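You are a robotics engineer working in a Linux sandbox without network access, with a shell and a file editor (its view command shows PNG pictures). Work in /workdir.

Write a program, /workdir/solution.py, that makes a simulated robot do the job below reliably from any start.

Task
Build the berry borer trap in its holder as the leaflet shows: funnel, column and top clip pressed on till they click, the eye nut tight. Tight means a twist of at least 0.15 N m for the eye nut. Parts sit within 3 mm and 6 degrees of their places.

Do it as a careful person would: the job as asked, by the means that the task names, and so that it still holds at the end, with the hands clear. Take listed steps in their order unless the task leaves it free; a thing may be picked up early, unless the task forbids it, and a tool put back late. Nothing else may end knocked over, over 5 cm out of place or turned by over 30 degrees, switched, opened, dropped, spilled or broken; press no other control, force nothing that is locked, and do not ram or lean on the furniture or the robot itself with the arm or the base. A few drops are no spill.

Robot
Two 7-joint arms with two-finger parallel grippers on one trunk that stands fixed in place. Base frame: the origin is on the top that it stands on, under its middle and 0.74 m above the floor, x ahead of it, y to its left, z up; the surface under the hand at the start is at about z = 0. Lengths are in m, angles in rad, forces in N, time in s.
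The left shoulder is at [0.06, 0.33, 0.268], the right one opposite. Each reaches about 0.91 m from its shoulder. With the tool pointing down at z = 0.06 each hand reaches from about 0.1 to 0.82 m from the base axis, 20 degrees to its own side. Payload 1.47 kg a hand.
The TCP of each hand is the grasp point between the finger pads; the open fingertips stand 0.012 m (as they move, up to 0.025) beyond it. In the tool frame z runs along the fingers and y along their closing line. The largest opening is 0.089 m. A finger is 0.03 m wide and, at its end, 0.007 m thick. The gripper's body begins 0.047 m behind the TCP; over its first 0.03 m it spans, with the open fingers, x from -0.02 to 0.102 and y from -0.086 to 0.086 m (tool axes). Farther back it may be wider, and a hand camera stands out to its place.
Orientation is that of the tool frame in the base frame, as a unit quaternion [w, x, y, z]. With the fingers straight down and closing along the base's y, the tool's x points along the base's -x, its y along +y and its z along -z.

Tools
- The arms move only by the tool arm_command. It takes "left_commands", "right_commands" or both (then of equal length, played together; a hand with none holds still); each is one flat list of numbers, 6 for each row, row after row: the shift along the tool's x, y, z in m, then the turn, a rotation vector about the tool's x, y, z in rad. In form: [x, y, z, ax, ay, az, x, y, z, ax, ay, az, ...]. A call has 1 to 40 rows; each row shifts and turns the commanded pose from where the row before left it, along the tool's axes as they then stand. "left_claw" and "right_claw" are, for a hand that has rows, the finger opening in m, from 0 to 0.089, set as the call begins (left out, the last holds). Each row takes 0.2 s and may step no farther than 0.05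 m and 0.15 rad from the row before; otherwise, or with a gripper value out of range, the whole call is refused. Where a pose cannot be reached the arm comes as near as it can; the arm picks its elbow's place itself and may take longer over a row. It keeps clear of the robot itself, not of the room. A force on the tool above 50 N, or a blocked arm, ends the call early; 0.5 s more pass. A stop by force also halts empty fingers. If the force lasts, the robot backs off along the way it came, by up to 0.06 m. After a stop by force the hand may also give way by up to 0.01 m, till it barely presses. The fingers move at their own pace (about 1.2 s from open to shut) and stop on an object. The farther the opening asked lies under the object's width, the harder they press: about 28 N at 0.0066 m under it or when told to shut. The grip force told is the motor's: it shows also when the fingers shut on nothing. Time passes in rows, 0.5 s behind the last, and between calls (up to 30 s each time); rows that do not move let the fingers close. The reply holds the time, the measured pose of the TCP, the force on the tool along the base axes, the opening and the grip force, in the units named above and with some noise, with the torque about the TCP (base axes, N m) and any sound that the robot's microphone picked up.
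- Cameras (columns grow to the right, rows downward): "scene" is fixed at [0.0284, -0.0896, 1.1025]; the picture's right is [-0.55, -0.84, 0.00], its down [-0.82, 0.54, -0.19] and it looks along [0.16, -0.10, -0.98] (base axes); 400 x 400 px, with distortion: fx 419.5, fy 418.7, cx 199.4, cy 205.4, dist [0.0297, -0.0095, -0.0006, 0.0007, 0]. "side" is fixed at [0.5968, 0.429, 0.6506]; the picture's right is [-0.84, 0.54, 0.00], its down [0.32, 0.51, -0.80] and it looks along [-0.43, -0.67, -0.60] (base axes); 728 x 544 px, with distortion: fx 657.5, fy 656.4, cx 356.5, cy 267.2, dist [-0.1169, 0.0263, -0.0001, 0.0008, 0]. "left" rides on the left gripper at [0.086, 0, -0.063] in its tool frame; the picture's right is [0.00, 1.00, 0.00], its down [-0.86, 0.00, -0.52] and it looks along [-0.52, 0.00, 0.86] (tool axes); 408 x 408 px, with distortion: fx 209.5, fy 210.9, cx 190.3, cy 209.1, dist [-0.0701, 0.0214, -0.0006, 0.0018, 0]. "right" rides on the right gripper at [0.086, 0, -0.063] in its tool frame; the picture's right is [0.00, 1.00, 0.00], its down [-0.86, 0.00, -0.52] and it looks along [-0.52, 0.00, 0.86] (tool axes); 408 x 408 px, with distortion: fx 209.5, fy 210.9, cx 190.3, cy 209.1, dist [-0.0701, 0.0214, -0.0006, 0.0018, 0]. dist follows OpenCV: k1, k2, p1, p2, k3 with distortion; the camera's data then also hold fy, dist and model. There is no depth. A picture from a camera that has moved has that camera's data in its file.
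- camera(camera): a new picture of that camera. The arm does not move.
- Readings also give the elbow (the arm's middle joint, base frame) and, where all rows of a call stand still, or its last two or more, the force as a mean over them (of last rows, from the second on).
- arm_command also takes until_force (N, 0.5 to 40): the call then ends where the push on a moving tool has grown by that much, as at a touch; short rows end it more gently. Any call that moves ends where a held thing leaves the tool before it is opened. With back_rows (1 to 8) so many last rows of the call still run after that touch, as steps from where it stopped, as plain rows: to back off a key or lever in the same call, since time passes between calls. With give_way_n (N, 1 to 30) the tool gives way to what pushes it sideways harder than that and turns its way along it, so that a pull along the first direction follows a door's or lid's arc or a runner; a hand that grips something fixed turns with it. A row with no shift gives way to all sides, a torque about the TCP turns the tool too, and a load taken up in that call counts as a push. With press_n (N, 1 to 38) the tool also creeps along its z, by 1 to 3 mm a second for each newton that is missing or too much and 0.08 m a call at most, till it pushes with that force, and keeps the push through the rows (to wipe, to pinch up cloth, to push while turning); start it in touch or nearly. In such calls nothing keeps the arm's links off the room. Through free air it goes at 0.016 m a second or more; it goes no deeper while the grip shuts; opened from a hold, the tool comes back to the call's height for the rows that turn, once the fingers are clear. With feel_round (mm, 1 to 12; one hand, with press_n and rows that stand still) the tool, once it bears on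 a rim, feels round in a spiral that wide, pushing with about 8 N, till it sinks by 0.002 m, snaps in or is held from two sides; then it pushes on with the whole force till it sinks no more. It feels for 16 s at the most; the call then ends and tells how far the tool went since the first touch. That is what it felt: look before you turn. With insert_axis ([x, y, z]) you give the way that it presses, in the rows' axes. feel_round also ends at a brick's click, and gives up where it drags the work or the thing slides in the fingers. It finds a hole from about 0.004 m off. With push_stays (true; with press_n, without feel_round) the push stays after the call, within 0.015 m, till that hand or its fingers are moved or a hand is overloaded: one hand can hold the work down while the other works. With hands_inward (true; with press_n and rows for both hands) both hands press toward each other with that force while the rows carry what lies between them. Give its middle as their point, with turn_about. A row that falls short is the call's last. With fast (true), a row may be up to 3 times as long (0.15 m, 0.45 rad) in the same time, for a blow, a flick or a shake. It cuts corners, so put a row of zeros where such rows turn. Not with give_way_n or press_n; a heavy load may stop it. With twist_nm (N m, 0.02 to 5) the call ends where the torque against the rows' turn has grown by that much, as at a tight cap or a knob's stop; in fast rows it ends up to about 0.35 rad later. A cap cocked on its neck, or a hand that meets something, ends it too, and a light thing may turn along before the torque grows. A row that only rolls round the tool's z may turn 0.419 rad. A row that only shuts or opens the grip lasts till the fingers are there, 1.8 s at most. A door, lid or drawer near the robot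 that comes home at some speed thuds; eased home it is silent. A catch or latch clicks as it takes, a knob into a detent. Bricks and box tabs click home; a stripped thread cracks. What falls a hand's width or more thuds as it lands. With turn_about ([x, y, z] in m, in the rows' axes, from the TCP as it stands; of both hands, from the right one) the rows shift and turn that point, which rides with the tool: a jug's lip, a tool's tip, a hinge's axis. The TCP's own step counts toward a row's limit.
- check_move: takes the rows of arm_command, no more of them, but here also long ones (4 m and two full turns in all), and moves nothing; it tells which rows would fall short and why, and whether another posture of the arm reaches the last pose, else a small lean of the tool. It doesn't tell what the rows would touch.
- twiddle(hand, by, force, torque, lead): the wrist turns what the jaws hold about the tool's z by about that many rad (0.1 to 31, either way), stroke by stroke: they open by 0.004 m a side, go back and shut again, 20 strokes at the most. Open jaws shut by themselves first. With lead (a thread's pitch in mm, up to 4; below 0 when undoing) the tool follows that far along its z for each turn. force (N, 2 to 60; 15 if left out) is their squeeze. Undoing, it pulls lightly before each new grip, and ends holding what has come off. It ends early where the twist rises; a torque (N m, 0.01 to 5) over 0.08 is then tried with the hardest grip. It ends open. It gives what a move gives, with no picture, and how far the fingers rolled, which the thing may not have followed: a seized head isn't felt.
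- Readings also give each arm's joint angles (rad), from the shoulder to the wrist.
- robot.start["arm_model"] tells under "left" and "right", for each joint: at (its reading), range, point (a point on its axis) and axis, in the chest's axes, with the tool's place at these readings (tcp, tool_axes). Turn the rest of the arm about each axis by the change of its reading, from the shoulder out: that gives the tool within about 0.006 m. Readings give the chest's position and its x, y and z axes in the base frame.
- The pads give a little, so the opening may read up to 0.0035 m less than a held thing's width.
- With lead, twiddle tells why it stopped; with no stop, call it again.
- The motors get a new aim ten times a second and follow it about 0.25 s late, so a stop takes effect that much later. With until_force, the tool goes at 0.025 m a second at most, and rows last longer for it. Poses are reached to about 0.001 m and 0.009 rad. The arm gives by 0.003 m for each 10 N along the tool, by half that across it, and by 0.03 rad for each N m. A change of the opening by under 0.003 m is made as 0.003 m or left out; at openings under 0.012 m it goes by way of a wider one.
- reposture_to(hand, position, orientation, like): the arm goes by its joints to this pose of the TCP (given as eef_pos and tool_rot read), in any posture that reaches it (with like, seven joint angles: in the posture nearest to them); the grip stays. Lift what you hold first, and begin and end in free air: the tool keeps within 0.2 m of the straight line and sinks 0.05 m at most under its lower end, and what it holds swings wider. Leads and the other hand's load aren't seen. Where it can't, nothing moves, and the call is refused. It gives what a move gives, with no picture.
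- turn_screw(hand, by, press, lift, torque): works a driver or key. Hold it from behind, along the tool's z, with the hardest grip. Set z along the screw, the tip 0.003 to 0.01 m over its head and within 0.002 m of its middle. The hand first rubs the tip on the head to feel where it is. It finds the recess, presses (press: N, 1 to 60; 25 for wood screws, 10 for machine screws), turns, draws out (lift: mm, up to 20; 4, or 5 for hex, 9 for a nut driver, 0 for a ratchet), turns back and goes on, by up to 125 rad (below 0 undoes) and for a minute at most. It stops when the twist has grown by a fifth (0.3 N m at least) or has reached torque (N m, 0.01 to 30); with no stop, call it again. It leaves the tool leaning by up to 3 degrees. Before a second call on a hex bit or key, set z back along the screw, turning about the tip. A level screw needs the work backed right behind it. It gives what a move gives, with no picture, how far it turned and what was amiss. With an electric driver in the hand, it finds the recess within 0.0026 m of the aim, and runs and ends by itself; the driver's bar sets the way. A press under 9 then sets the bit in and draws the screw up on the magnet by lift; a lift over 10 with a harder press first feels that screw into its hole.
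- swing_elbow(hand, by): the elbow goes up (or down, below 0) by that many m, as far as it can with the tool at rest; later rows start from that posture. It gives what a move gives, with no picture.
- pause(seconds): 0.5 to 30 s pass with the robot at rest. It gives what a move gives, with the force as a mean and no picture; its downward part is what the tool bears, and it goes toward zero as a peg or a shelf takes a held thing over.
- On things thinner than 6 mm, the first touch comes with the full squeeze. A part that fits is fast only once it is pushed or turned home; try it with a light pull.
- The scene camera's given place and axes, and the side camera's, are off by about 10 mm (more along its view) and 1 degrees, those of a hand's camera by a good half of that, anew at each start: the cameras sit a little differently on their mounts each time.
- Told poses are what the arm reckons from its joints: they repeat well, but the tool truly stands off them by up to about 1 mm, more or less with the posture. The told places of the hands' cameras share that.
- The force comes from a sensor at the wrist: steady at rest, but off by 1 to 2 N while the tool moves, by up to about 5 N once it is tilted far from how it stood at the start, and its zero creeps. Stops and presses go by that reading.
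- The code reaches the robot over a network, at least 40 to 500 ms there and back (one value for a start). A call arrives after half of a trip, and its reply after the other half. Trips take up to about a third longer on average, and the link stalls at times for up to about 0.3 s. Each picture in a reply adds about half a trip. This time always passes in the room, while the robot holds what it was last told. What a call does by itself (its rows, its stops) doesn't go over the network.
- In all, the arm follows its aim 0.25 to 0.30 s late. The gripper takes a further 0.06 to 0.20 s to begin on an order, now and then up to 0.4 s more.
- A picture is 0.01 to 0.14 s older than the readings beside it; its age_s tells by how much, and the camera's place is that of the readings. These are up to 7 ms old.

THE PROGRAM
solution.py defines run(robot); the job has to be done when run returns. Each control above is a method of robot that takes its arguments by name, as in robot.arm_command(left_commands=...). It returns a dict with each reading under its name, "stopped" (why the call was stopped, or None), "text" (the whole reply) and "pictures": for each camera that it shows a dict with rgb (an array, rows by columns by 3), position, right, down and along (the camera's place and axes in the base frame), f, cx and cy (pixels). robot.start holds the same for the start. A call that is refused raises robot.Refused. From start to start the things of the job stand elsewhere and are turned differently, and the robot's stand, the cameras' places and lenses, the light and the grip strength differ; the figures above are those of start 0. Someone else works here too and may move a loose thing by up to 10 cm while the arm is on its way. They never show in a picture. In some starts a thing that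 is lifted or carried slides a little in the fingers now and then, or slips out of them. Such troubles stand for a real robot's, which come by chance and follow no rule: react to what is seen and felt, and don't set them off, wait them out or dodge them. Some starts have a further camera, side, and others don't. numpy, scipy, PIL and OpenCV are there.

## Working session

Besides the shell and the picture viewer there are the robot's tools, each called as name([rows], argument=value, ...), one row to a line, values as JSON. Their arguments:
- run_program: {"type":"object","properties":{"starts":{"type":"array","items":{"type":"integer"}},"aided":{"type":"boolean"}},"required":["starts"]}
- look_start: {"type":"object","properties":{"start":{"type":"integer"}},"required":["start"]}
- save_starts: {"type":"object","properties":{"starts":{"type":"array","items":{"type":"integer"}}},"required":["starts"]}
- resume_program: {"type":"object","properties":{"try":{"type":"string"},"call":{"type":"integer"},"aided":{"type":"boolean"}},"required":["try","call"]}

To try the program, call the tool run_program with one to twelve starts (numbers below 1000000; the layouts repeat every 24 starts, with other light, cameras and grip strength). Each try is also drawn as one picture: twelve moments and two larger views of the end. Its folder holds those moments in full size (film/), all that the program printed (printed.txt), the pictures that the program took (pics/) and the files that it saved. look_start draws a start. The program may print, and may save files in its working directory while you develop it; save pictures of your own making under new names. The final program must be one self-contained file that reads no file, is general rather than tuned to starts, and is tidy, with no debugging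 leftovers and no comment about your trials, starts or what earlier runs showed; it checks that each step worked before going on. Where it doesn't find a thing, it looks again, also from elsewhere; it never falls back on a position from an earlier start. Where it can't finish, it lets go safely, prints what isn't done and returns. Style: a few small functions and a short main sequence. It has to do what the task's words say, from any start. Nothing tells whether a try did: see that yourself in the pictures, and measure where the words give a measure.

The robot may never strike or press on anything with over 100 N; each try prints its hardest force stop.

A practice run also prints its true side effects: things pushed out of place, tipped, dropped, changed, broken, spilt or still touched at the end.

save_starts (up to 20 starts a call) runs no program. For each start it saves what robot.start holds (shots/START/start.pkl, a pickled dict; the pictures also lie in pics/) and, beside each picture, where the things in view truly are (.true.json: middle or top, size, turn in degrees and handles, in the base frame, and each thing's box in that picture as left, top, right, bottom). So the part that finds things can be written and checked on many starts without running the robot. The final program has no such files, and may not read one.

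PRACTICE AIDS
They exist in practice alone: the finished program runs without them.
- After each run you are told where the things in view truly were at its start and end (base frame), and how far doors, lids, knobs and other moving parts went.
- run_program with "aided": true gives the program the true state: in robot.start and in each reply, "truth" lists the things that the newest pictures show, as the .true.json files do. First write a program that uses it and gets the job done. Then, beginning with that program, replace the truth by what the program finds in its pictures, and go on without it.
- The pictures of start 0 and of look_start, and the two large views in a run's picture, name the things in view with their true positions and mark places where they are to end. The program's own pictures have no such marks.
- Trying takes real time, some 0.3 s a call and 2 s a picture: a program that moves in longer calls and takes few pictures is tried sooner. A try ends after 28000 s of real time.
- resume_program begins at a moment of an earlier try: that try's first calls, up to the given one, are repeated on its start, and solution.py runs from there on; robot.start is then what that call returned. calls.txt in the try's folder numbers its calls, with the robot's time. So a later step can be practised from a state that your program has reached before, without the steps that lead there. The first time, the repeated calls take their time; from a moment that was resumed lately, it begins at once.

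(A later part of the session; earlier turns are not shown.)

```bash
cd /workdir; cat src/c_things.py src/d_sight.py
```

```text
# ---------------------------------------------------------------- the gripper

def tip_depth(width):
    """How far the fingertips stand beyond the TCP at this opening."""
    return np.sqrt(0.055 ** 2 - (width / 2 - 0.009) ** 2) - 0.030


def hand_balls(width):
    """Balls (x, y, z, radius) that cover the gripper at this opening, in the tool frame."""
    tip, half = tip_depth(width) / MM, width / 2 / MM
    finger = [(x, half + 3.5, tip - z, 3.5) for x in (-11.5, -4, 4, 11.5) for z in (3.5, 11, 19)]
    finger += [(x, half + 8, tip - z, 8) for x in (-7, 7) for z in (28, 40)]
    side = np.array(finger + [(0, half + 12, tip - 52, 16), (0, half + 24, tip - 70, 16),
                              (0, 20, -68, 24), (0, 22, -95, 36)])
    middle = [(0, 0, -130, 50), (-40, 0, -85, 28), (58, 0, -88, 14), (91, 0, -70, 22)]
    return np.vstack([side, side * [1, -1, 1, 1], middle]) * MM


def carried(poses, balls):
    """Balls given in a frame, at each pose of that frame."""
    centres = balls[:, :3] @ np.swapaxes(poses[..., :3, :3], -1, -2) + poses[..., None, :3, 3]
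    return np.concatenate([centres, np.broadcast_to(balls[:, 3:], centres.shape[:-1] + (1,))], -1)


def room_between(balls, others):
    """The least distance between two sets of balls, for each row of them."""
    distance = np.linalg.norm(balls[..., :, None, :3] - others[..., None, :, :3], axis=-1)
    return (distance - balls[..., :, None, 3] - others[..., None, :, 3]).min((-1, -2))


def room_among(balls, things, enough=0.05):
    """The least distance between a set of balls and some things, for each row of balls."""
    least = np.full(balls.shape[:-1], enough)
    for thing in things:
        centres, reach = apply(inv(thing.pose), balls[..., :3]), balls[..., 3] + thing.kind.berth
        rough = thing.kind.bulk.box_distance(centres) - reach
        near = rough < least
        fine = np.maximum(rough[near], thing.kind.bulk.distance(centres[near]) - reach[near])
        least[near] = np.minimum(least[near], fine)
    return least.min(-1)


# ---------------------------------------------------------------- the things of the job

@dataclass(eq=False)
class Grip:
    tool: np.ndarray  # the tool's pose in the thing's frame
    width: float
    cost: float


@dataclass(eq=False)
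class Kind:
    """A kind of thing, in its own frame: z up from its foot."""
    name: str
    shape: Shape
    colour: tuple = ()
    symmetry: int = 4  # how many turns about z look alike
    tilts: tuple = ()  # the ways it can lie other than upright: (degrees about z, then degrees of tipping)
    pinches: tuple = ()  # where fingers can hold it: (height, closing axis, width, bite, cost), in mm
    berth: float = 0.0  # how much wider the arms keep from it
    bulk: Shape = None  # what the arms keep from, where that is more than what is seen

    def __post_init__(self):
        self.bulk = self.bulk or self.shape

    @cached_property
    def rests(self):
        """Its poses at rest on the bench, with its middle over the origin."""
        turns = [spin(X, tip * DEG) @ spin(Z, about * DEG) @ pose(-self.shape.middle)
                 for about, tip in ((0, 0),) + self.tilts]
        return [shift(z=-apply(turn, self.shape.corners)[:, 2].min()) @ turn for turn in turns]

    @cached_property
    def grips(self):
        """Grips from all sides of each pinch that leave the rest of the thing untouched."""
        grips = []
        for height, axis, width, bite, cost in self.pinches:
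            straight = pose(height * MM * Z, np.c_[np.cross(axis, -Z), axis, -Z])
            for angle, flip, aside, share in itertools.product(range(0, 360, 15), spins(2), (0, -9, 9), (1, 0.55)):
                tip = straight @ spin(Y, angle * DEG) @ flip @ shift(aside * MM, 0, share * bite * MM)
                grips.append(Grip(tip @ shift(z=-tip_depth(width * MM)), width * MM,
                                  cost + 0.04 * abs(aside) + 1.2 * (1 - share)))
        alone = [Thing(self, np.eye(4))]
        return [grip for grip in grips
                if room_among(carried(grip.tool, hand_balls(grip.width + 2 * MM)), alone, 2 * MM) > 0.2 * MM]


@dataclass(eq=False)
class Thing:
    kind: Kind
    pose: np.ndarray

    @property
    def middle(self):
        return apply(self.pose, self.kind.shape.middle)


WHITE, RED, GREEN, WOOD, YELLOW, BLACK, STEEL = range(7)

HOLDER = Kind("holder", Shape(*tube(110, 51.6, (8, 33)), loft(SQUARE, (106, 0), (106, 8.1))), WOOD)
RACK = Kind("rack", Shape(box((-35, 35), (-90, 90), (0, 20))), WOOD, 2)
SHEET = shift(y=-0.0965) @ spin(X, 63 * DEG)
LEAFLET = Kind("leaflet", Shape(apply(SHEET, box((-210, 210), (0, 297), (-2, 0)))), WHITE, 1, berth=6 * MM,
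               bulk=Shape(np.array([box((-210, 210), (-97, 97), (0, 0))[0], box((-210, 210), (38, 44), (265, 265))[0]])))
JAR = Kind("catch jar", Shape(*tube(50, 44.6, (0, 62)), loft(SQUARE, (48, 0.1), (48, 4))), WHITE,
           tilts=((0, 90), (0, 180)), pinches=((50, Y, 50, 14, 0), (14, Y, 50, 14, 0.5)))
STRAINER = Kind("lift strainer", Shape(*tube(42, 36, (0, 9)), loft(SQUARE, (40, 0.1), (40, 2)),
                                       loft(ROUND, (6, 1), (6, 62)), loft(ROUND, (9, 61), (13, 63), (13, 76), (9, 78))),
                GREEN, tilts=((0, 102),), pinches=((70, Y, 13, 8, 0), (30, Y, 6, 10, 0.5), (4.5, Y, 42, 8, 1)))
FUNNEL = Kind("funnel", Shape(loft(SQUARE, (57, 0), (57, 14.4)), loft(DISC, (43, 14), (43, 23.6)),
                              loft(DISC, (43, 23.5), (134, 49.7)), loft(SQUARE, (26, 48), (26, 50)),
                              loft(SQUARE, (17, 49), (17, 66.4), (13.5, 68.2)),
                              *fourfold(box((0, 65.3), (-5, 5), (48.7, 50)), box((62.3, 65.3), (-4.8, 4.8), (49, 76)),
                                        box((52, 65.3), (1.8, 4.8), (49, 76)), box((52, 65.3), (-4.8, -1.8), (49, 76)))),
              RED, tilts=((0, 52), (0, 180)), pinches=((60, Y, 17, 8.5, 0), (7, Y, 57, 6, 0.5)))
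COLUMN = Kind("column", Shape(*tube(24, 18.4, (0, 85)), *fourfold(box((11, 18), (1.85, 4.85), (0, 73)),
                                                                 box((11, 18), (-4.85, -1.85), (0, 73)))),
              BLACK, tilts=((0, 90), (0, 180)), pinches=((60, Y, 36, 10, 0), (42, Y, 36, 10, 0.3), (18, Y, 36, 10, 0.5)))
VANE = Kind("vane", Shape(box((-24.5, 24.5), (-1.5, 1.5), (0, 72))), RED, 2, tilts=((0, 90),),
            pinches=((56, Y, 3, 12, 0), (16, Y, 3, 12, 0.5), (18, X, 49, 1.6, 1), (54, X, 49, 1.6, 1)))
VIAL = Kind("lure vial", Shape(loft(ROUND, (16, 0), (16, 42)), loft(ROUND, (14, 41), (14, 50.3), (10.6, 52))), YELLOW, 12,
            tilts=((0, 90), (0, 180)), pinches=((37, Y, 16, 7, 0), (10, Y, 16, 7, 0.5)))
CLIP = Kind("top clip", Shape(loft(SQUARE, (31, 0), (31, 33)), loft(ROUND, (6, 32), (6, 57)),
                              *fourfold(box((0, 28), (-4, 4), (0, 3.5)))),
            WHITE, tilts=((0, 112), (45, 90)), pinches=((22, Y, 31, 12, 0), (48, Y, 6, 8, 0.8)))
ROOF = Kind("rain roof", Shape(loft(DISC, (136, 0), (136, 3), (38, 20)), loft(ROUND, (30, 19), (30, 31))), GREEN, 12,
            tilts=((0, 180), (0, 152)), pinches=((27, Y, 30, 5.5, 0),))
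NUT = Kind("eye nut", Shape(loft(ROUND, (22, 0), (22, 13)), *hoop(11, 6, 24.2)), STEEL, 2, tilts=((0, 110),),
           pinches=((26, Y, 6, 9, 0), (7, X, 22, 7, 0.5)))

BENCH = Kind("bench", Shape(box((-2000, 2000), (-2000, 2000), (-100, 0))))
CLUTTER = Kind("whatever is not yet found", Shape(box((-2000, 2000), (-2000, 2000), (0, 90))))
WALL = Kind("wall", Shape(box((-2000, 2000), (0, 300), (0, 650))))
MAST = Kind("camera mast", Shape(loft(ROUND, (105, 0), (105, 90)), box((-125, 55), (-35, 35), (80, 120)),
                                 apply(shift(-0.02, 0, 0.1) @ spin(Y, -0.38), box((-25, 25), (-25, 25), (0, 900)))),
            berth=12 * MM)


# ---------------------------------------------------------------- sight

class Slack:
    """How far a pose may be off, along and about the axes of a frame, and the correction found so far."""

    def __init__(self, metres, degrees):
        self.spread = np.r_[np.broadcast_to(metres, 3), np.broadcast_to(degrees, 3) * DEG]
        self.found = np.zeros(6)

    @property
    def pose(self):
        return pose(self.found[:3], self.found[3:])


class View:
    """A picture of a hand camera, with the robot's hands as they stood."""

    def __init__(self, picture, mount, hands):
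        self.picture, self.mount, self.hands = picture, mount, hands
```

```bash
cd /workdir; cat src/e_arms.py src/f_cell.py dev/collect1.py
```

```text
# ---------------------------------------------------------------- arms

CAMERA = pose((0.086, 0, -0.063), unit(np.array([[0, 1, 0], [-0.856, 0, -0.517], [-0.517, 0, 0.856]])).T)


class Chain:
    """Kinematics of one arm, for many postures at once."""

    def __init__(self, start, hand):
        model = start["arm_model"][hand]
        chest = pose(start["chest position"], np.array(start["chest axes"]).T)
        self.at, (self.low, self.high) = np.array(model["at"]), np.array(model["range"]).T
        self.points = apply(chest, np.array(model["point"]))
        self.axes = unit(np.array(model["axis"]) @ chest[:3, :3].T)
        self.tool = chest @ pose(model["tcp"], Rotation.from_matrix(np.array(model["tool_axes"]).T).as_matrix())
        x, y, _ = self.points[0]
        self.base = np.array([(x, y, z, 0.066) for z in (0, 0.05, 0.1, 0.15, 0.2)] + [(x - 0.075, y, 0.03, 0.035)])

    def forward(self, q):
        """Tool poses, joint points and joint axes of the postures q."""
        R, t = np.tile(np.eye(3), (len(q), 1, 1)), np.zeros((len(q), 3))
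        points, axes = np.empty((2, len(q), 7, 3))
        for i, angle in enumerate((q - self.at).T):
            points[:, i], axes[:, i] = R @ self.points[i] + t, R @ self.axes[i]
            R = R @ Rotation.from_rotvec(angle[:, None] * self.axes[i]).as_matrix()
            t = points[:, i] - R @ self.points[i]
        T = np.tile(np.eye(4), (len(q), 1, 1))
        T[:, :3, :3], T[:, :3, 3] = R, t
        return T @ self.tool, points, axes

    def spare(self, q):
        """How far each posture is from the nearest joint limit."""
        return np.minimum(q - self.low, self.high - q).min(-1)

    def solve(self, goals, q, rounds=10, swivel=None):
        """Postures near q that reach the goals, and whether they do; swivel draws the third joint to a value."""
        for i in range(rounds):
            T, points, axes = self.forward(q)
            error = np.c_[goals[:, :3, 3] - T[:, :3, 3], 0.3 * turn_of(goals @ T.transpose(0, 2, 1))][..., None]
            J = np.concatenate([np.cross(axes, T[:, None, :3, 3] - points), 0.3 * axes], 2).transpose(0, 2, 1)
            wish = np.zeros((len(q), 7, 1))
            if swivel is not None and i < rounds - 6:
                wish[:, 2, 0] = swivel - q[:, 2]
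            Jt = J.transpose(0, 2, 1)
            step = (wish + Jt @ np.linalg.solve(J @ Jt + 2e-4 * np.eye(6), error - J @ wish))[..., 0]
            q = q + step * np.minimum(1, 0.5 / (np.abs(step).max(1, keepdims=True) + 1e-9))
            if swivel is not None:
                q[:, 4::2] = (q[:, 4::2] + PI) % (2 * PI) - PI
        return q, (np.linalg.norm(error[..., 0], axis=1) < MM) & (self.spare(q) > 0.07)

    def postures(self, goals):
        """Postures that reach the goals, with several elbow swivels and wrist flips, and their goals' indices."""
        index, swivel, flip = np.array(list(itertools.product(range(len(goals)), (0, -0.6, 0.6), (0, 1)))).T
        index, sense = index.astype(int), np.sign(self.axes[0, 2])
        wrist = goals[index, :3, 3] - 0.25 * goals[index, :3, 2] - self.points[0]
        q = np.tile([0, -0.2, 0, 1.8, 0, 1.4, 0], (len(index), 1))
        q[:, 0] = (np.arctan2(wrist[:, 1], wrist[:, 0]) - 0.9 * swivel) * sense
        q[:, 2], q[:, 4], q[:, 5] = swivel * sense, flip * PI, 1.4 - 2.4 * flip
        roll = self.forward(q)[0][:, :3, :3].transpose(0, 2, 1) @ goals[index, :3, :3]
        q[:, 6] = np.arctan2(roll[:, 1, 0] - roll[:, 0, 1], roll[:, 0, 0] + roll[:, 1, 1]) * sense
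        q, good = self.solve(goals[index], q, 22, swivel * sense)
        return index[good], q[good]

    def links(self, q):
        """The tool poses, and balls that cover the shoulder and upper arm, the forearm, and the wrist."""
        T, p, a = self.forward(q)
        upper = [(p[:, 1] + s * a[:, 1], 0.068) for s in (-0.035, 0.035)]
        upper += [(p[:, 1] + s * (p[:, 3] - p[:, 1]), 0.085) for s in (0.35, 0.7)]
        fore = [(p[:, 3] + s * (p[:, 5] - p[:, 3]), r) for s, r in ((0, 0.1), (0.25, 0.1), (0.5, 0.085), (0.75, 0.08))]
        wrist = [(p[:, 5], 0.075)] + [(p[:, 6] - s * T[:, :3, 2], 0.055) for s in (0.1, 0.04)]
        return T, *(np.stack([np.c_[c, np.full(len(q), r)] for c, r in part], 1) for part in (upper, fore, wrist))


class Arm:
    """One arm with its gripper and its camera."""

    def __init__(self, cell, hand):
        self.cell, self.hand, self.chain = cell, hand, Chain(cell.state, hand)
        self.aim = self.tool  # the commanded pose, from which rows count
        self.mount = Slack((4 * MM, 4 * MM, 10 * MM), 0.7)  # how the camera truly sits
        self.load = self.hold = None  # the held thing, and its pose in the tool frame

    def reading(self, name):
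        return np.array(self.cell.state[f"{self.hand}_{name}"])

    @property
    def other(self):
        return next(arm for arm in self.cell.arms if arm is not self)

    @property
    def tool(self):
        return pose(self.reading("eef_pos"), Rotation.from_quat(np.roll(self.reading("tool_rot"), -1)).as_matrix())

    @property
    def posture(self):
        return self.reading("joint angles")

    def tool_balls(self):
        balls = hand_balls(self.reading("width"))
        return np.vstack([balls, carried(self.hold, self.load.kind.shape.balls)]) if self.load else balls

    def body(self, q=None, tool_balls=None):
        """Balls that cover the arm, its hand and its load: as it stands, or in given postures."""
        T, *links = self.chain.links(self.posture[None] if q is None else q)
        balls = np.concatenate([*links, carried(T, self.tool_balls() if tool_balls is None else tool_balls)], 1)
        return balls[0] if q is None else balls

    def room(self, q, tool_balls, things, beside=None):
        """For each posture, the least distance to some things, to the robot itself and to further balls."""
        T, upper, fore, wrist = self.chain.links(q)
        hand = np.concatenate([wrist, carried(T, tool_balls)], 1)
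        moving = np.concatenate([upper[:, 2:], fore, hand], 1)
        stand = self.other.body()[:2] + [0, 0, 0, 0.03]
        beside = np.vstack([self.other.chain.base, stand] + ([] if beside is None else [beside]))
        return np.min([room_among(moving, things), room_between(moving, beside), room_between(hand, self.chain.base),
                       room_between(hand, upper), room_between(hand[:, 3:], fore[:, :3]) + 0.03], 0)

    def reach(self, goals, tool_balls, things, beside=None, onward=()):
        """The best posture for each goal, and its cost: infinite where there is none.

        The poses in onward, one stack for each, have to be reached in short straight moves from the goals.
        """
        index, q = self.chain.postures(goals)
        best, costs = np.zeros((len(goals), 7)), np.full(len(goals), np.inf)
        if len(q):
            room, spare = self.room(q, tool_balls, things, beside), self.chain.spare(q)
            for poses in onward:
                further, good = self.chain.solve(poses[index], q)
                good &= np.abs(further - q).max(1) < 0.8
                room = np.minimum(room, np.where(good, self.room(further, tool_balls, things, beside), -1))
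                spare = np.minimum(spare, self.chain.spare(further))
            cost = (0.4 * np.abs(q[:, 2]) + 0.1 * np.abs(q[:, 4]) + 0.03 * np.abs(q - self.posture).sum(1)
                    + 3 * np.maximum(0.3 - spare, 0) + 40 * np.maximum(0.025 - room, 0) + np.where(room > 0, 0, np.inf))
            order = np.argsort(-cost)
            best[index[order]], costs[index[order]] = q[order], cost[order]
        return best, costs

    def call(self, control, **arguments):
        reply = self.cell.call(control, **arguments)
        if self.load:
            self.load.pose = self.tool @ self.hold
        return reply

    def rows(self, goal, step=0.025):
        distance, angle = gap(self.aim, goal)
        count = int(np.clip(np.ceil(max(distance / step, angle / 0.1)), 1, 40))
        way = [between(self.aim, goal, i / count) for i in range(count + 1)]
        rows = [inv(a) @ b for a, b in zip(way, way[1:])]
        return {f"{self.hand}_commands": [float(v) for row in rows for v in (*row[:3, 3], *turn_of(row))]}

    def glide(self, goal, step=0.025, **options):
        """Move straight toward a pose; tells why the move was stopped, if it was."""
        stopped = self.call("arm_command", **self.rows(goal, step), **options)["stopped"]
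        self.aim = between(goal, self.tool, 0.3 if gap(goal, self.tool)[0] < 1.2 * MM else 1)
        return stopped

    def move(self, goal):
        """Move straight to a pose through free air."""
        stopped = self.glide(goal)
        if stopped or gap(goal, self.tool)[0] > 5 * MM:
            raise Trouble(f"the {self.hand} hand did not get there ({stopped or 'out of reach'})")

    def touch(self, goal, force):
        """Move slowly toward a pose, till something pushes back; tells whether it did."""
        return bool(self.glide(goal, 4 * MM, until_force=force))

    def grip(self, width):
        self.glide(self.aim, **{f"{self.hand}_claw": float(np.clip(width, 0, 0.089))})

    def way_is_free(self, a, b, ends, room_at):
        """Whether the joints may run straight from a to b; the room asked for shrinks toward the journey's ends."""
        q = np.linspace(a, b, int(np.abs(a - b).max() / 0.04) + 3)
        path = self.chain.forward(q)[0][:, :3, 3]
        astray = cdist(path, np.linspace(path[0], path[-1], 20)).min(1).max()
        if astray > 0.17 or path[:, 2].min() < min(path[0, 2], path[-1, 2]) - 0.04:
            return False
        need = np.min([room - 2 * MM + 0.15 * np.linalg.norm(path - place, axis=1) for place, room in ends], 0)
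        return (room_at(q) > np.minimum(need, 0.025)).all()

    def waypoints(self, goal, count):
        """Postures to travel by: both ends raised and drawn in, and others scattered between them."""
        ends = np.array([self.posture, goal])
        T = self.chain.forward(ends)[0]
        inward = np.array([0.35, self.chain.points[0, 1] / 2, 0]) - T[:, :3, 3] * [1, 1, 0]
        raised = [pose(rise * Z + pull * inward[i]) @ T[i] for i in (0, 1) for rise in (0.05, 0.12, 0.22)
                  for pull in (0, 0.4)]
        q, good = self.chain.solve(np.array(raised), np.repeat(ends, 6, 0))
        anchors, random = np.vstack([ends, q[good]]), np.random.default_rng(count)
        a, b = random.choice(anchors, (2, count))
        scattered = a + random.uniform(size=(count, 1)) * (b - a) + random.normal(0, 0.3, (count, 7))
        return np.vstack([anchors, scattered[self.chain.spare(scattered) > 0.07]])

    def go_by_joints(self, q):
        T = self.chain.forward(q[None])[0][0]
        quaternion = np.roll(Rotation.from_matrix(T[:3, :3]).as_quat(), 1)
        reply = self.call("reposture_to", hand=self.hand, position=T[:3, 3].tolist(),
                          orientation=quaternion.tolist(), like=q.tolist())
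        self.aim = between(T, self.tool, 0.3 if gap(T, self.tool)[0] < 1.2 * MM else 1)
        if reply["stopped"]:
            raise Trouble(f"the {self.hand} arm was stopped on its way ({reply['stopped']})")

    def find_way(self, goal, count):
        """Take the shortest free way over some waypoints to a posture; tells whether there was one."""
        balls, things, beside = self.tool_balls(), self.cell.obstacles(self.load), self.other.body()

        def room_at(q):
            return self.room(q, balls, things, beside)

        nodes = self.waypoints(goal, count)
        room = room_at(nodes)
        ends = list(zip(self.chain.forward(nodes[:2])[0][:, :3, 3], room[:2]))
        nodes = np.vstack([nodes[:2], nodes[2:][room[2:] > 0.01]])
        lengths, here, free = cdist(*[nodes * [1.5, 1.5, 1, 1, 0.6, 0.6, 0.3]] * 2) + 0.5, 0, set()
        for _ in range(4 * count):
            toward, way = dijkstra(lengths, indices=1, return_predecessors=True)[1], [here]
            while toward[way[-1]] >= 0:
                way.append(toward[way[-1]])
            if way[-1] != 1 or here == 1:
                break
            leg = next((leg for leg in zip(way, way[1:]) if leg not in free), None)
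            if leg and self.way_is_free(*nodes[list(leg)], ends, room_at):
                free.add(leg)
            elif leg:
                lengths[leg] = lengths[leg[::-1]] = np.inf
            else:
                try:
                    self.go_by_joints(nodes[way[1]])
                    here = way[1]
                except self.cell.robot.Refused:
                    lengths[here, way[1]] = lengths[way[1], here] = np.inf
        return here == 1

    def travel(self, goal, alone=True):
        """Go to a posture; where it is to work alone, the other arm makes way first."""
        if np.abs(goal - self.posture).max() < 0.01:
            return
        if alone and room_between(self.body(goal[None])[0], self.other.body()) < 0.08:
            self.other.retire()
        if not self.find_way(goal, 20):
            if alone:
                self.other.retire()
            if not self.find_way(goal, 120):
                raise Trouble(f"the {self.hand} arm found no free way")

    def go_to_any(self, goals, costs=0.0, beside=None):
        """Go to the most convenient of some tool poses that can be reached."""
        q, cost = self.reach(goals, self.tool_balls(), self.cell.obstacles(self.load), beside)
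        cost = cost + costs
        for best in np.argsort(cost)[:min(3, np.isfinite(cost).sum())]:
            try:
                return self.travel(q[best], alone=beside is None)
            except Trouble as trouble:
                print(trouble)
        raise Trouble(f"the {self.hand} arm reaches none of the places it should go to")

    def retire(self):
        """Go up and to the arm's own side, out of the other's way."""
        side = np.sign(self.chain.points[0, 1])
        swings = np.radians([75, 55, 95, 35, 115, 135, 15])
        goals = [pose(self.chain.points[0] * [1, 1, 0], side * swing * Z) @ shift(0.3, 0, 0.35) @ DOWN
                 @ spin(Z, roll) for swing in swings for roll in (0, 1.5, -1.5)]
        self.go_to_any(np.array(goals), np.repeat(np.arange(len(swings)), 3) * 0.3, self.other.body())

    def look(self):
        hands = np.vstack([carried(self.tool, hand_balls(self.reading("width"))[:-2]),
                           carried(self.other.tool, hand_balls(self.other.reading("width"))), self.other.body()[:11]])
        return View(self.cell.call("camera", camera=self.hand)["pictures"][self.hand], self.mount, hands)


def viewpoints(target, azimuths, elevations, distances):
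    """Tool poses from which the camera has the target in the free part of its picture."""
    return np.array([pose(target) @ spin(Z, azimuth - PI / 2) @ spin(X, PI / 2 + elevation) @ shift(z=-distance)
                     @ spin(Z, roll) @ spin(X, -0.15) @ inv(CAMERA)
                     for azimuth, elevation, distance, roll in itertools.product(azimuths, elevations, distances, (0, PI))])


# ---------------------------------------------------------------- the work cell

class Cell:
    """The robot and what is known of its surroundings."""

    def __init__(self, robot):
        self.robot, self.state = robot, dict(robot.start)
        self.arms = [Arm(self, "left"), Arm(self, "right")]
        self.things = []
        self.surroundings = [Thing(kind, np.eye(4)) for kind in (BENCH, MAST, CLUTTER)]

    def call(self, control, **arguments):
        reply = getattr(self.robot, control)(**arguments)
        self.state.update(reply)
        return reply

    def obstacles(self, *but):
        return self.surroundings + [thing for thing in self.things if thing not in but]

import pickle
def run(robot):
    cell=Cell(robot); L=[]
    cell.surroundings[2]=Thing(CLUTTER,shift(z=0.19))
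    for arm in cell.arms: arm.glide(shift(z=0.4-arm.tool[2,3])@arm.aim)
    for k,roll in enumerate(spins(4)):
        for arm in cell.arms:
            arm.go_to_any((shift(0.32,0.62*arm.chain.points[0,1],0.4)@spin(Z,0.3)@roll@DOWN)[None],beside=arm.other.body()) if k else arm.go_to_any((shift(0.32,0.62*arm.chain.points[0,1],0.4)@spin(Z,0.3)@roll@DOWN)[None],beside=np.zeros((0,4)))
        for arm in cell.arms:
            v=arm.look(); L.append(dict(cam=arm.hand,pic=v.picture,hands=v.hands,truth=cell.state['truth']))
    pickle.dump(L,open('log.pkl','wb'))
```

```bash
cd /workdir; cat dev/view0.py dev/lib0.py tmp/base2.py tmp/base.py tmp/bundle.py tmp/m.py; ls runs | tr '\n' ' '; cat runs/016*start0/printed.txt
```

```text
class View:
    def __init__(self,picture,fix=np.eye(4)):
        self.rgb=picture['rgb']; self.pic=picture
        self.told=pose(picture['position'],Rotation.from_matrix(np.c_[picture['right'],picture['down'],picture['along']]).as_matrix())
        self.pose=self.told@fix
        self.focal=np.array([picture['f'],picture.get('fy',picture['f'])]); self.centre=np.array([picture['cx'],picture['cy']]); self.dist=np.array(picture.get('dist',np.zeros(5)),float)
        self.shade=np.log(cv2.GaussianBlur(self.rgb.astype(np.float32),(0,0),0.6)+25)
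    def pixels(self,P):
        x,y=P[...,0]/np.maximum(P[...,2],1e-3),P[...,1]/np.maximum(P[...,2],1e-3); k1,k2,p1,p2,k3=self.dist; r=np.minimum(x*x+y*y,3); g=1+r*(k1+r*(k2+r*k3))
        return np.stack([x*g+2*p1*x*y+p2*(r+2*x*x),y*g+p1*(r+2*y*y)+2*p2*x*y],-1)*self.focal+self.centre
    def project(self,P): return self.pixels(apply(inv(self.pose),P))
    def rays(self,uv):
        K=np.array([[self.focal[0],0,self.centre[0]],[0,self.focal[1],self.centre[1]],[0,0,1]])
        n=cv2.undistortPointsIter(np.array(uv,float).reshape(-1,1,2),K,self.dist,None,None,(3,30,1e-9))[:,0]
        return np.c_[n,np.ones(len(n))]@self.pose[:3,:3].T
    def ground(self,uv,z=0):
        d=self.rays(uv); return self.pose[:3,3]+d*((z-self.pose[2,3])/d[:,2])[:,None]
def sample(img,uv):
    s=uv.shape[:-1]; u=uv.reshape(s[0],-1,2).astype(np.float32)
    return np.stack([ndimage.map_coordinates(img[...,c],[u[...,1],u[...,0]],order=1,mode='nearest') for c in range(3)],-1).reshape(*s,3)
def find_edges(v,uv,n,reach,raw=False):
    t=np.arange(-reach-1,reach+1.01,0.5); tang=n[:,::-1]*[1,-1]
    img=cv2.GaussianBlur(v.rgb.astype(np.float32),(0,0),0.6)
    prof=sum(sample(img,uv[:,None]+n[:,None]*t[None,:,None]+tang[:,None]*k) for k in (-1,0,1))/3
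    g=np.linalg.norm(prof[:,2:]-prof[:,:-2],axis=-1); t=t[1:-1]
    rel=g/(np.linalg.norm(prof[:,1:-1],axis=-1)+40)
    peak=(g[:,1:-1]>=g[:,:-2])&(g[:,1:-1]>g[:,2:])
    sc=np.sqrt(rel[:,1:-1])*peak*np.exp(-0.5*(t[1:-1]/(0.7*reach))**2)
    k=sc.argmax(1)+1; i=np.arange(len(k)); a,b,c=g[i,k-1],g[i,k],g[i,k+1]
    return t[k]+0.25*(a-c)/np.minimum(a-2*b+c,-1e-6), rel[i,k]*peak[i,k-1]
import numpy as np, cv2, pickle, time
from scipy.spatial.transform import Rotation as Rot

def qmat(q): return Rot.from_quat([q[1],q[2],q[3],q[0]]).as_matrix()
def matq(R):
    x,y,z,w=Rot.from_matrix(R).as_quat(); return [float(w),float(x),float(y),float(z)]
def rv(v): return Rot.from_rotvec(v).as_matrix()
def unit(v): v=np.array(v,float); return v/np.linalg.norm(v)
def down(yaw): 
    return rv([0,0,yaw])@np.diag([-1.,1,-1])
CAM_P=np.array([0.086,0,-0.063])
CAM_R=np.array([[0,1,0],[-0.856,0,-0.517],[-0.517,0,0.856]]).T

class Bot:
    def __init__(s,robot):
        s.r=robot; s.last=robot.start; s.n=0; s.log=[]
    def pose(s,h): return np.array(s.last[h+'_eef_pos']),qmat(s.last[h+'_tool_rot'])
    def call(s,name,**kw):
        r=getattr(s.r,name)(**kw); s.last={**s.last,**r}; return s.last
    def rows(s,h,p,R,step=0.04,turn=0.13):
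        p0,R0=s.pose(h)
        w=Rot.from_matrix(R0.T@R).as_rotvec()
        n=max(1,int(np.ceil(max(np.linalg.norm(p-p0)/step,np.linalg.norm(w)/turn))))
        out=[]
        for i in range(n):
            Ri=R0@rv(w*i/n)
            out.append(list(Ri.T@(p-p0)/n)+list(w/n))
        return out
    def move(s,h,p,R=None,claw=None,step=0.04,turn=0.13,**kw):
        if R is None: R=s.pose(h)[1]
        rows=s.rows(h,np.array(p,float),R,step,turn)
        for i in range(0,len(rows),40):
            a={h+'_commands':[float(x) for r in rows[i:i+40] for x in r]}
            if claw is not None: a[h+'_claw']=claw
            s.call('arm_command',**a,**kw)
        return s.last
    def snap(s,h,tag=''):
        r=s.call('camera',camera=h)
        s.log.append((tag,h,dict(r)))
        return r['pictures'][h]
    def save(s):
        pickle.dump(s.log,open('log.pkl','wb'))
    def look(s,h,target,dirn,dist,xhint):
        a=unit(dirn); 
        d=np.array(xhint,float); d=unit(d-a*(d@a)); r=np.cross(d,a)
        Rc=np.stack([r,d,a],1); R=Rc@CAM_R.T
        R=Rot.from_matrix(R).as_matrix()
        p=np.array(target)-a*dist-R@CAM_P
        return p,R

def skew(v): return np.array([[0,-v[2],v[1]],[v[2],0,-v[0]],[-v[1],v[0],0]])
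def rotv(R): return cv2.Rodrigues(R)[0].ravel()
class Kin:
    def __init__(s,start,h):
        m=start['arm_model'][h]; c=np.array(start['chest position']); A=np.array(start['chest axes']).T
        s.q0=np.array(m['at']); s.lo,s.hi=np.array(m['range']).T
        s.pt=np.array(m['point'])@A.T+c; s.ax=np.array(m['axis'])@A.T; s.ax/=np.linalg.norm(s.ax,axis=1)[:,None]
        s.tcp=A@m['tcp']+c; s.R0=Rot.from_matrix(A@np.array(m['tool_axes']).T).as_matrix()
        s.K=[skew(a) for a in s.ax]; s.K2=[k@k for k in s.K]
        s.sg=np.ones(7)
    def fk(s,q):
        R=np.eye(3); t=np.zeros(3); P=np.empty((7,3)); A=np.empty((7,3))
        for i,d in enumerate(q-s.q0):
            P[i]=R@s.pt[i]+t; A[i]=R@s.ax[i]
            R=R@(np.eye(3)+np.sin(d)*s.K[i]+(1-np.cos(d))*s.K2[i]); t=P[i]-R@s.pt[i]
        return R@s.tcp+t,R@s.R0,P,A
    def ik(s,p,R,q,pull=0.3,it=60):
        q=np.array(q,float)
        for k in range(it):
            t,Rt,P,A=s.fk(q)
            e=np.r_[p-t,0.3*rotv(R@Rt.T)]
            J=np.vstack([np.cross(A,t-P).T,0.3*A.T])
            Ji=J.T@np.linalg.inv(J@J.T+1e-4*np.eye(6))
            g=np.zeros(7); g[2]=-q[2]*pull; g[4]=-0.1*q[4]*pull
            dq=Ji@e
            if k<it-15: dq=dq+(g-Ji@(J@g))
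            dq*=min(1,0.4/max(1e-9,np.abs(dq).max()))
            q=np.clip(q+dq,s.lo+0.05,s.hi-0.05)
            if np.abs(dq).max()<1e-4: break
        t,Rt,P,A=s.fk(q)
        return q,np.linalg.norm(np.r_[p-t,0.3*rotv(R@Rt.T)])
    def solve(s,p,R):
        out=[]
        a=np.arctan2(p[1]-s.pt[0][1],p[0]-s.pt[0][0])*s.ax[0][2]
        for q7 in (-2,0,2):
            q,e=s.ik(p,R,[a,-0.2,0,1.4,0,1.4,q7])
            if e<1e-3: out.append(q)
        out.sort(key=lambda q:abs(q[2])+0.3*abs(q[4])+0.02*abs(q[6]))
        return out[0] if out else None
import sys,glob,json,os,pickle,time
for f in sorted(glob.glob('/workdir/src/[a-y]_*.py')): exec(compile(open(f).read(),f,'exec'))
np.set_printoptions(precision=4,suppress=True,linewidth=170)
KINDS=[v for v in list(globals().values()) if isinstance(v,Kind)]
def runlog(n,name='log.pkl'): return pickle.load(open(glob.glob(f'/workdir/runs/{n}*/{name}')[0],'rb'))
import sys,glob,json,os
for f in ('p0_geom','kin1','p1_shape','models','view0','exlib'): exec(open(f'/workdir/dev/{f}.py').read())
def runlog(n): return pickle.load(open(glob.glob(f'/workdir/runs/{n}*/log.pkl')[0],'rb'))
def stateT(st,h):
    w,x,y,z=st[h+'_tool_rot']; return pose(st[h+'_eef_pos'],Rotation.from_quat([x,y,z,w]).as_matrix())
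exec(open('/workdir/tmp/base.py').read())
import copy
from scipy.optimize import least_squares
def rest(n,p):
    if n=='column': return shift(z=p['r']*MM)@spin(Y,PI/2)@shift(z=-p['H']/2*MM)
    if n=='nut': return shift(z=8*MM)@spin(X,np.radians(110))@shift(z=-19*MM)
    return np.eye(4)
def objT(o,P):
    x=o['x']; T=pose((x[0],x[1],x[3]),Z*x[2])@pose(turn=(x[4],x[5],0)); return T@rest(o['n'],P[o['n']])
class Bundle:
    def __init__(s,L,objs,P,fix):
        s.L=L; s.objs=objs; s.P=P; s.fix=fix; s.V=[View(e['pic']) for e in L]; s.dv=[np.zeros(6) for e in L]
    def setviews(s):
        for v,e,d in zip(s.V,s.L,s.dv):
            f=s.fix[e['cam']]; v.pose=pose(d[:3])@v.told@pose(f[:3],f[3:])@pose(turn=d[3:])
    def shapes(s): return {n:Shape(solids(n,s.P[n])) for n in {o['n'] for o in s.objs}}
    def visible(s,vi,oi,S):
        v=s.V[vi]; o=s.objs[oi]; T=objT(o,s.P); sh=S[o['n']]; eye=v.pose[:3,3]
        idx=sh.visible_edges(apply(inv(T),eye)); W=apply(T,sh.points[idx]); C=apply(inv(v.pose),W); uv=v.pixels(C)
        ok=(C[:,2]>0.03)&(uv>4).all(1)&(uv<403).all(1)&~((uv[:,1]>235)&(np.abs(np.abs(uv[:,0]-195)-120)<65))&(uv[:,1]<380)&(np.linalg.norm(C[:,:2],axis=1)<1.4*C[:,2])
        idx,W=idx[ok],W[ok]
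        for j,p in enumerate(s.objs):
            if j!=oi and len(idx):
                Ti=inv(objT(p,s.P)); h=S[p['n']].hides(apply(Ti,W),apply(Ti,eye)); idx,W=idx[~h],W[~h]
        return idx,W,sh.along[idx]@T[:3,:3].T
    def step(s,reach,names,dims,cams=True,perview=False,maxd=0.2,views=None):
        s.setviews(); S=s.shapes(); cols={}; rows=[]; rhs=[]; wts=[]; tags=[]
        def col(k): return cols.setdefault(k,len(cols))
        dP={}
        for n in names:
            for k in dims.get(n,()):
                p=dict(s.P[n]); p[k]+=1e-3; dP[n,k]=(Shape(solids(n,p)).all_points,)
                a=dP[n,k][0]
                dP[n,k]=(apply(rest(n,p),a)-apply(rest(n,s.P[n]),S[n].all_points))[S[n].free]/1e-3 if a.shape==S[n].all_points.shape else None
        for vi,(v,e) in enumerate(zip(s.V,s.L)):
            if views is not None and vi not in views: continue
            for oi,o in enumerate(s.objs):
                if o['n'] not in names or np.linalg.norm(objT(o,s.P)[:3,3]-v.pose[:3,3])>maxd: continue
                idx,W,A=s.visible(vi,oi,S)
                if len(idx)<10: continue
                uv=v.project(W); t=unit(v.project(W+1e-4*A)-uv); n=t[:,::-1]*[1,-1]
                off,st=find_edges(v,uv,n,reach)
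                G=np.stack([((v.project(W+1e-5*a)-uv)*n).sum(1)/1e-5 for a in np.eye(3)],1)
                J={}; x=o['x']; c=np.array([x[0],x[1],x[3]]); Rz=spin(Z,x[2])[:3,:3]
                J[col((oi,0))]=G[:,0]; J[col((oi,1))]=G[:,1]; J[col((oi,2))]=(G*np.cross(Z,W-c)).sum(1)
                for k in o.get('free',()): J[col((oi,k))]=G[:,2] if k==3 else (G*np.cross(Rz[:,k-4],W-c)).sum(1)
                for k in dims.get(o['n'],()):
                    if dP[o['n'],k] is not None: J[col((o['n'],k))]=(G*(dP[o['n'],k][idx]@(objT(o,s.P)@inv(rest(o['n'],s.P[o['n']])))[:3,:3].T)).sum(1)
                R=v.pose[:3,:3]; c=v.pose[:3,3]
                for k in range(3):
                    if cams: J[col((e['cam'],k))]=-G@R[:,k]; J[col((e['cam'],3+k))]=-(G*np.cross(R[:,k],W-c)).sum(1)
                    if perview: J[col(('v',vi,k))]=-G[:,k]; J[col(('v',vi,3+k))]=-(G*np.cross(R[:,k],W-c)).sum(1)
                rows.append(J); rhs.append(off); wts.append(np.clip(st/0.1,0,1)**2); tags+=[(vi,oi)]*len(off)
        A=np.zeros((sum(map(len,rhs)),len(cols))); i=0
        for J,r in zip(rows,rhs):
            for k,c in J.items(): A[i:i+len(r),k]=c
            i+=len(r)
        b=np.concatenate(rhs); w0=np.concatenate(wts); lam=np.zeros(len(cols)); pr=np.zeros(len(cols))
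        for k,c in cols.items():
            if k[0]=='v': lam[c]=1/(0.0005 if k[2]<3 else 0.002)**2; pr[c]=-s.dv[k[1]][k[2]]
            elif k[0] in s.P: lam[c]=1/0.7**2
            else: lam[c]=1/0.02**2
        r=b; sig=max(0.35,reach/5)
        for it in range(6):
            w=w0/(1+(r/sig)**2)**(1 if it<2 else 2)/sig**2; x=np.linalg.solve(A.T@(A*w[:,None])+np.diag(lam),A.T@(w*b)+lam*pr); r=b-A@x
        for k,c in cols.items():
            if k[0]=='v': s.dv[k[1]][k[2]]+=x[c]
            elif k[0] in HANDS: s.fix[k[0]][k[1]]+=x[c]
            elif k[0] in s.P: s.P[k[0]][k[1]]+=x[c]
            else: s.objs[k[0]]['x'][k[1]]+=x[c]
        return np.median(np.abs(r[w0>0.5]))
    def draw(s,vis,out,cols=3,scale=2,crop=(0,0,408,408)):
        s.setviews(); S=s.shapes(); ims=[]
        for vi in vis:
            v=s.V[vi]; im=cv2.resize((255*(v.rgb[:,:,::-1]/255.)**0.75).astype(np.uint8),None,fx=scale,fy=scale,interpolation=cv2.INTER_CUBIC)
            for oi in range(len(s.objs)):
                idx,W,A=s.visible(vi,oi,S)
                for u in v.project(W): cv2.circle(im,tuple(int(round(8*((x+0.5)*scale-0.5))) for x in u),8,(255,255,0),-1,shift=3)
            im=im[int(crop[1]*scale):int(crop[3]*scale),int(crop[0]*scale):int(crop[2]*scale)][::-1,::-1].copy(); cv2.putText(im,str(vi),(5,20),0,0.6,(0,255,255),2); ims.append(im)
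        while len(ims)%cols: ims.append(np.zeros_like(ims[0]))
        cv2.imwrite(out,np.vstack([np.hstack(ims[i:i+cols]) for i in range(0,len(ims),cols)]))
    def save(s,f='/workdir/tmp/b0.pkl'): pickle.dump((s.objs,s.P,s.fix,s.dv),open(f,'wb'))
    def report(s,names=None):
        for h in s.fix: print(h,s.fix[h][:3]*1000,np.degrees(s.fix[h][3:]))
        for o in s.objs:
            if names is None or o['n'] in names: print(o['n'],o['x'][[0,1,3]]*1000,np.degrees(o['x'][[2,4,5]]),{k:round(float(v),2) for k,v in s.P[o['n']].items()})
def loadb():
    objs,P,fix,dv=pickle.load(open('/workdir/tmp/b0.pkl','rb')); B=Bundle(runlog('007'),objs,P,fix); B.dv=dv; return B
import sys,cv2,numpy as np,glob
# usage: m.py out cols scale rot files...
out,cols,scale,rot=sys.argv[1],int(sys.argv[2]),float(sys.argv[3]),int(sys.argv[4])
ims=[]
for f in sys.argv[5:]:
    im=cv2.imread(f)
    if rot: im=im[::-1,::-1]
    im=cv2.resize(im,None,fx=scale,fy=scale,interpolation=cv2.INTER_CUBIC)
    cv2.putText(im,f.split('/')[-1][:-4],(5,20),0,0.6,(0,255,255),2)
    ims.append(im)
H=max(i.shape[0] for i in ims); W=max(i.shape[1] for i in ims)
ims=[cv2.copyMakeBorder(i,0,H-i.shape[0],0,W-i.shape[1],0) for i in ims]
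while len(ims)%cols: ims.append(np.zeros_like(ims[0]))
cv2.imwrite(out,np.vstack([np.hstack(ims[i:i+cols]) for i in range(0,len(ims),cols)]))
002_start1 004_start0 005_start0 006_start0 007_start0 009_start0 010_start0 011_start0 012_start0 013_start0 014_start0 015_start0 016_start1 016_start10 016_start12 016_start19 016_start2 016_start21 016_start3 016_start5 016_start6 016_start7 016_start8 016_start9 cat: 'runs/016*start0/printed.txt': No such file or directory
```

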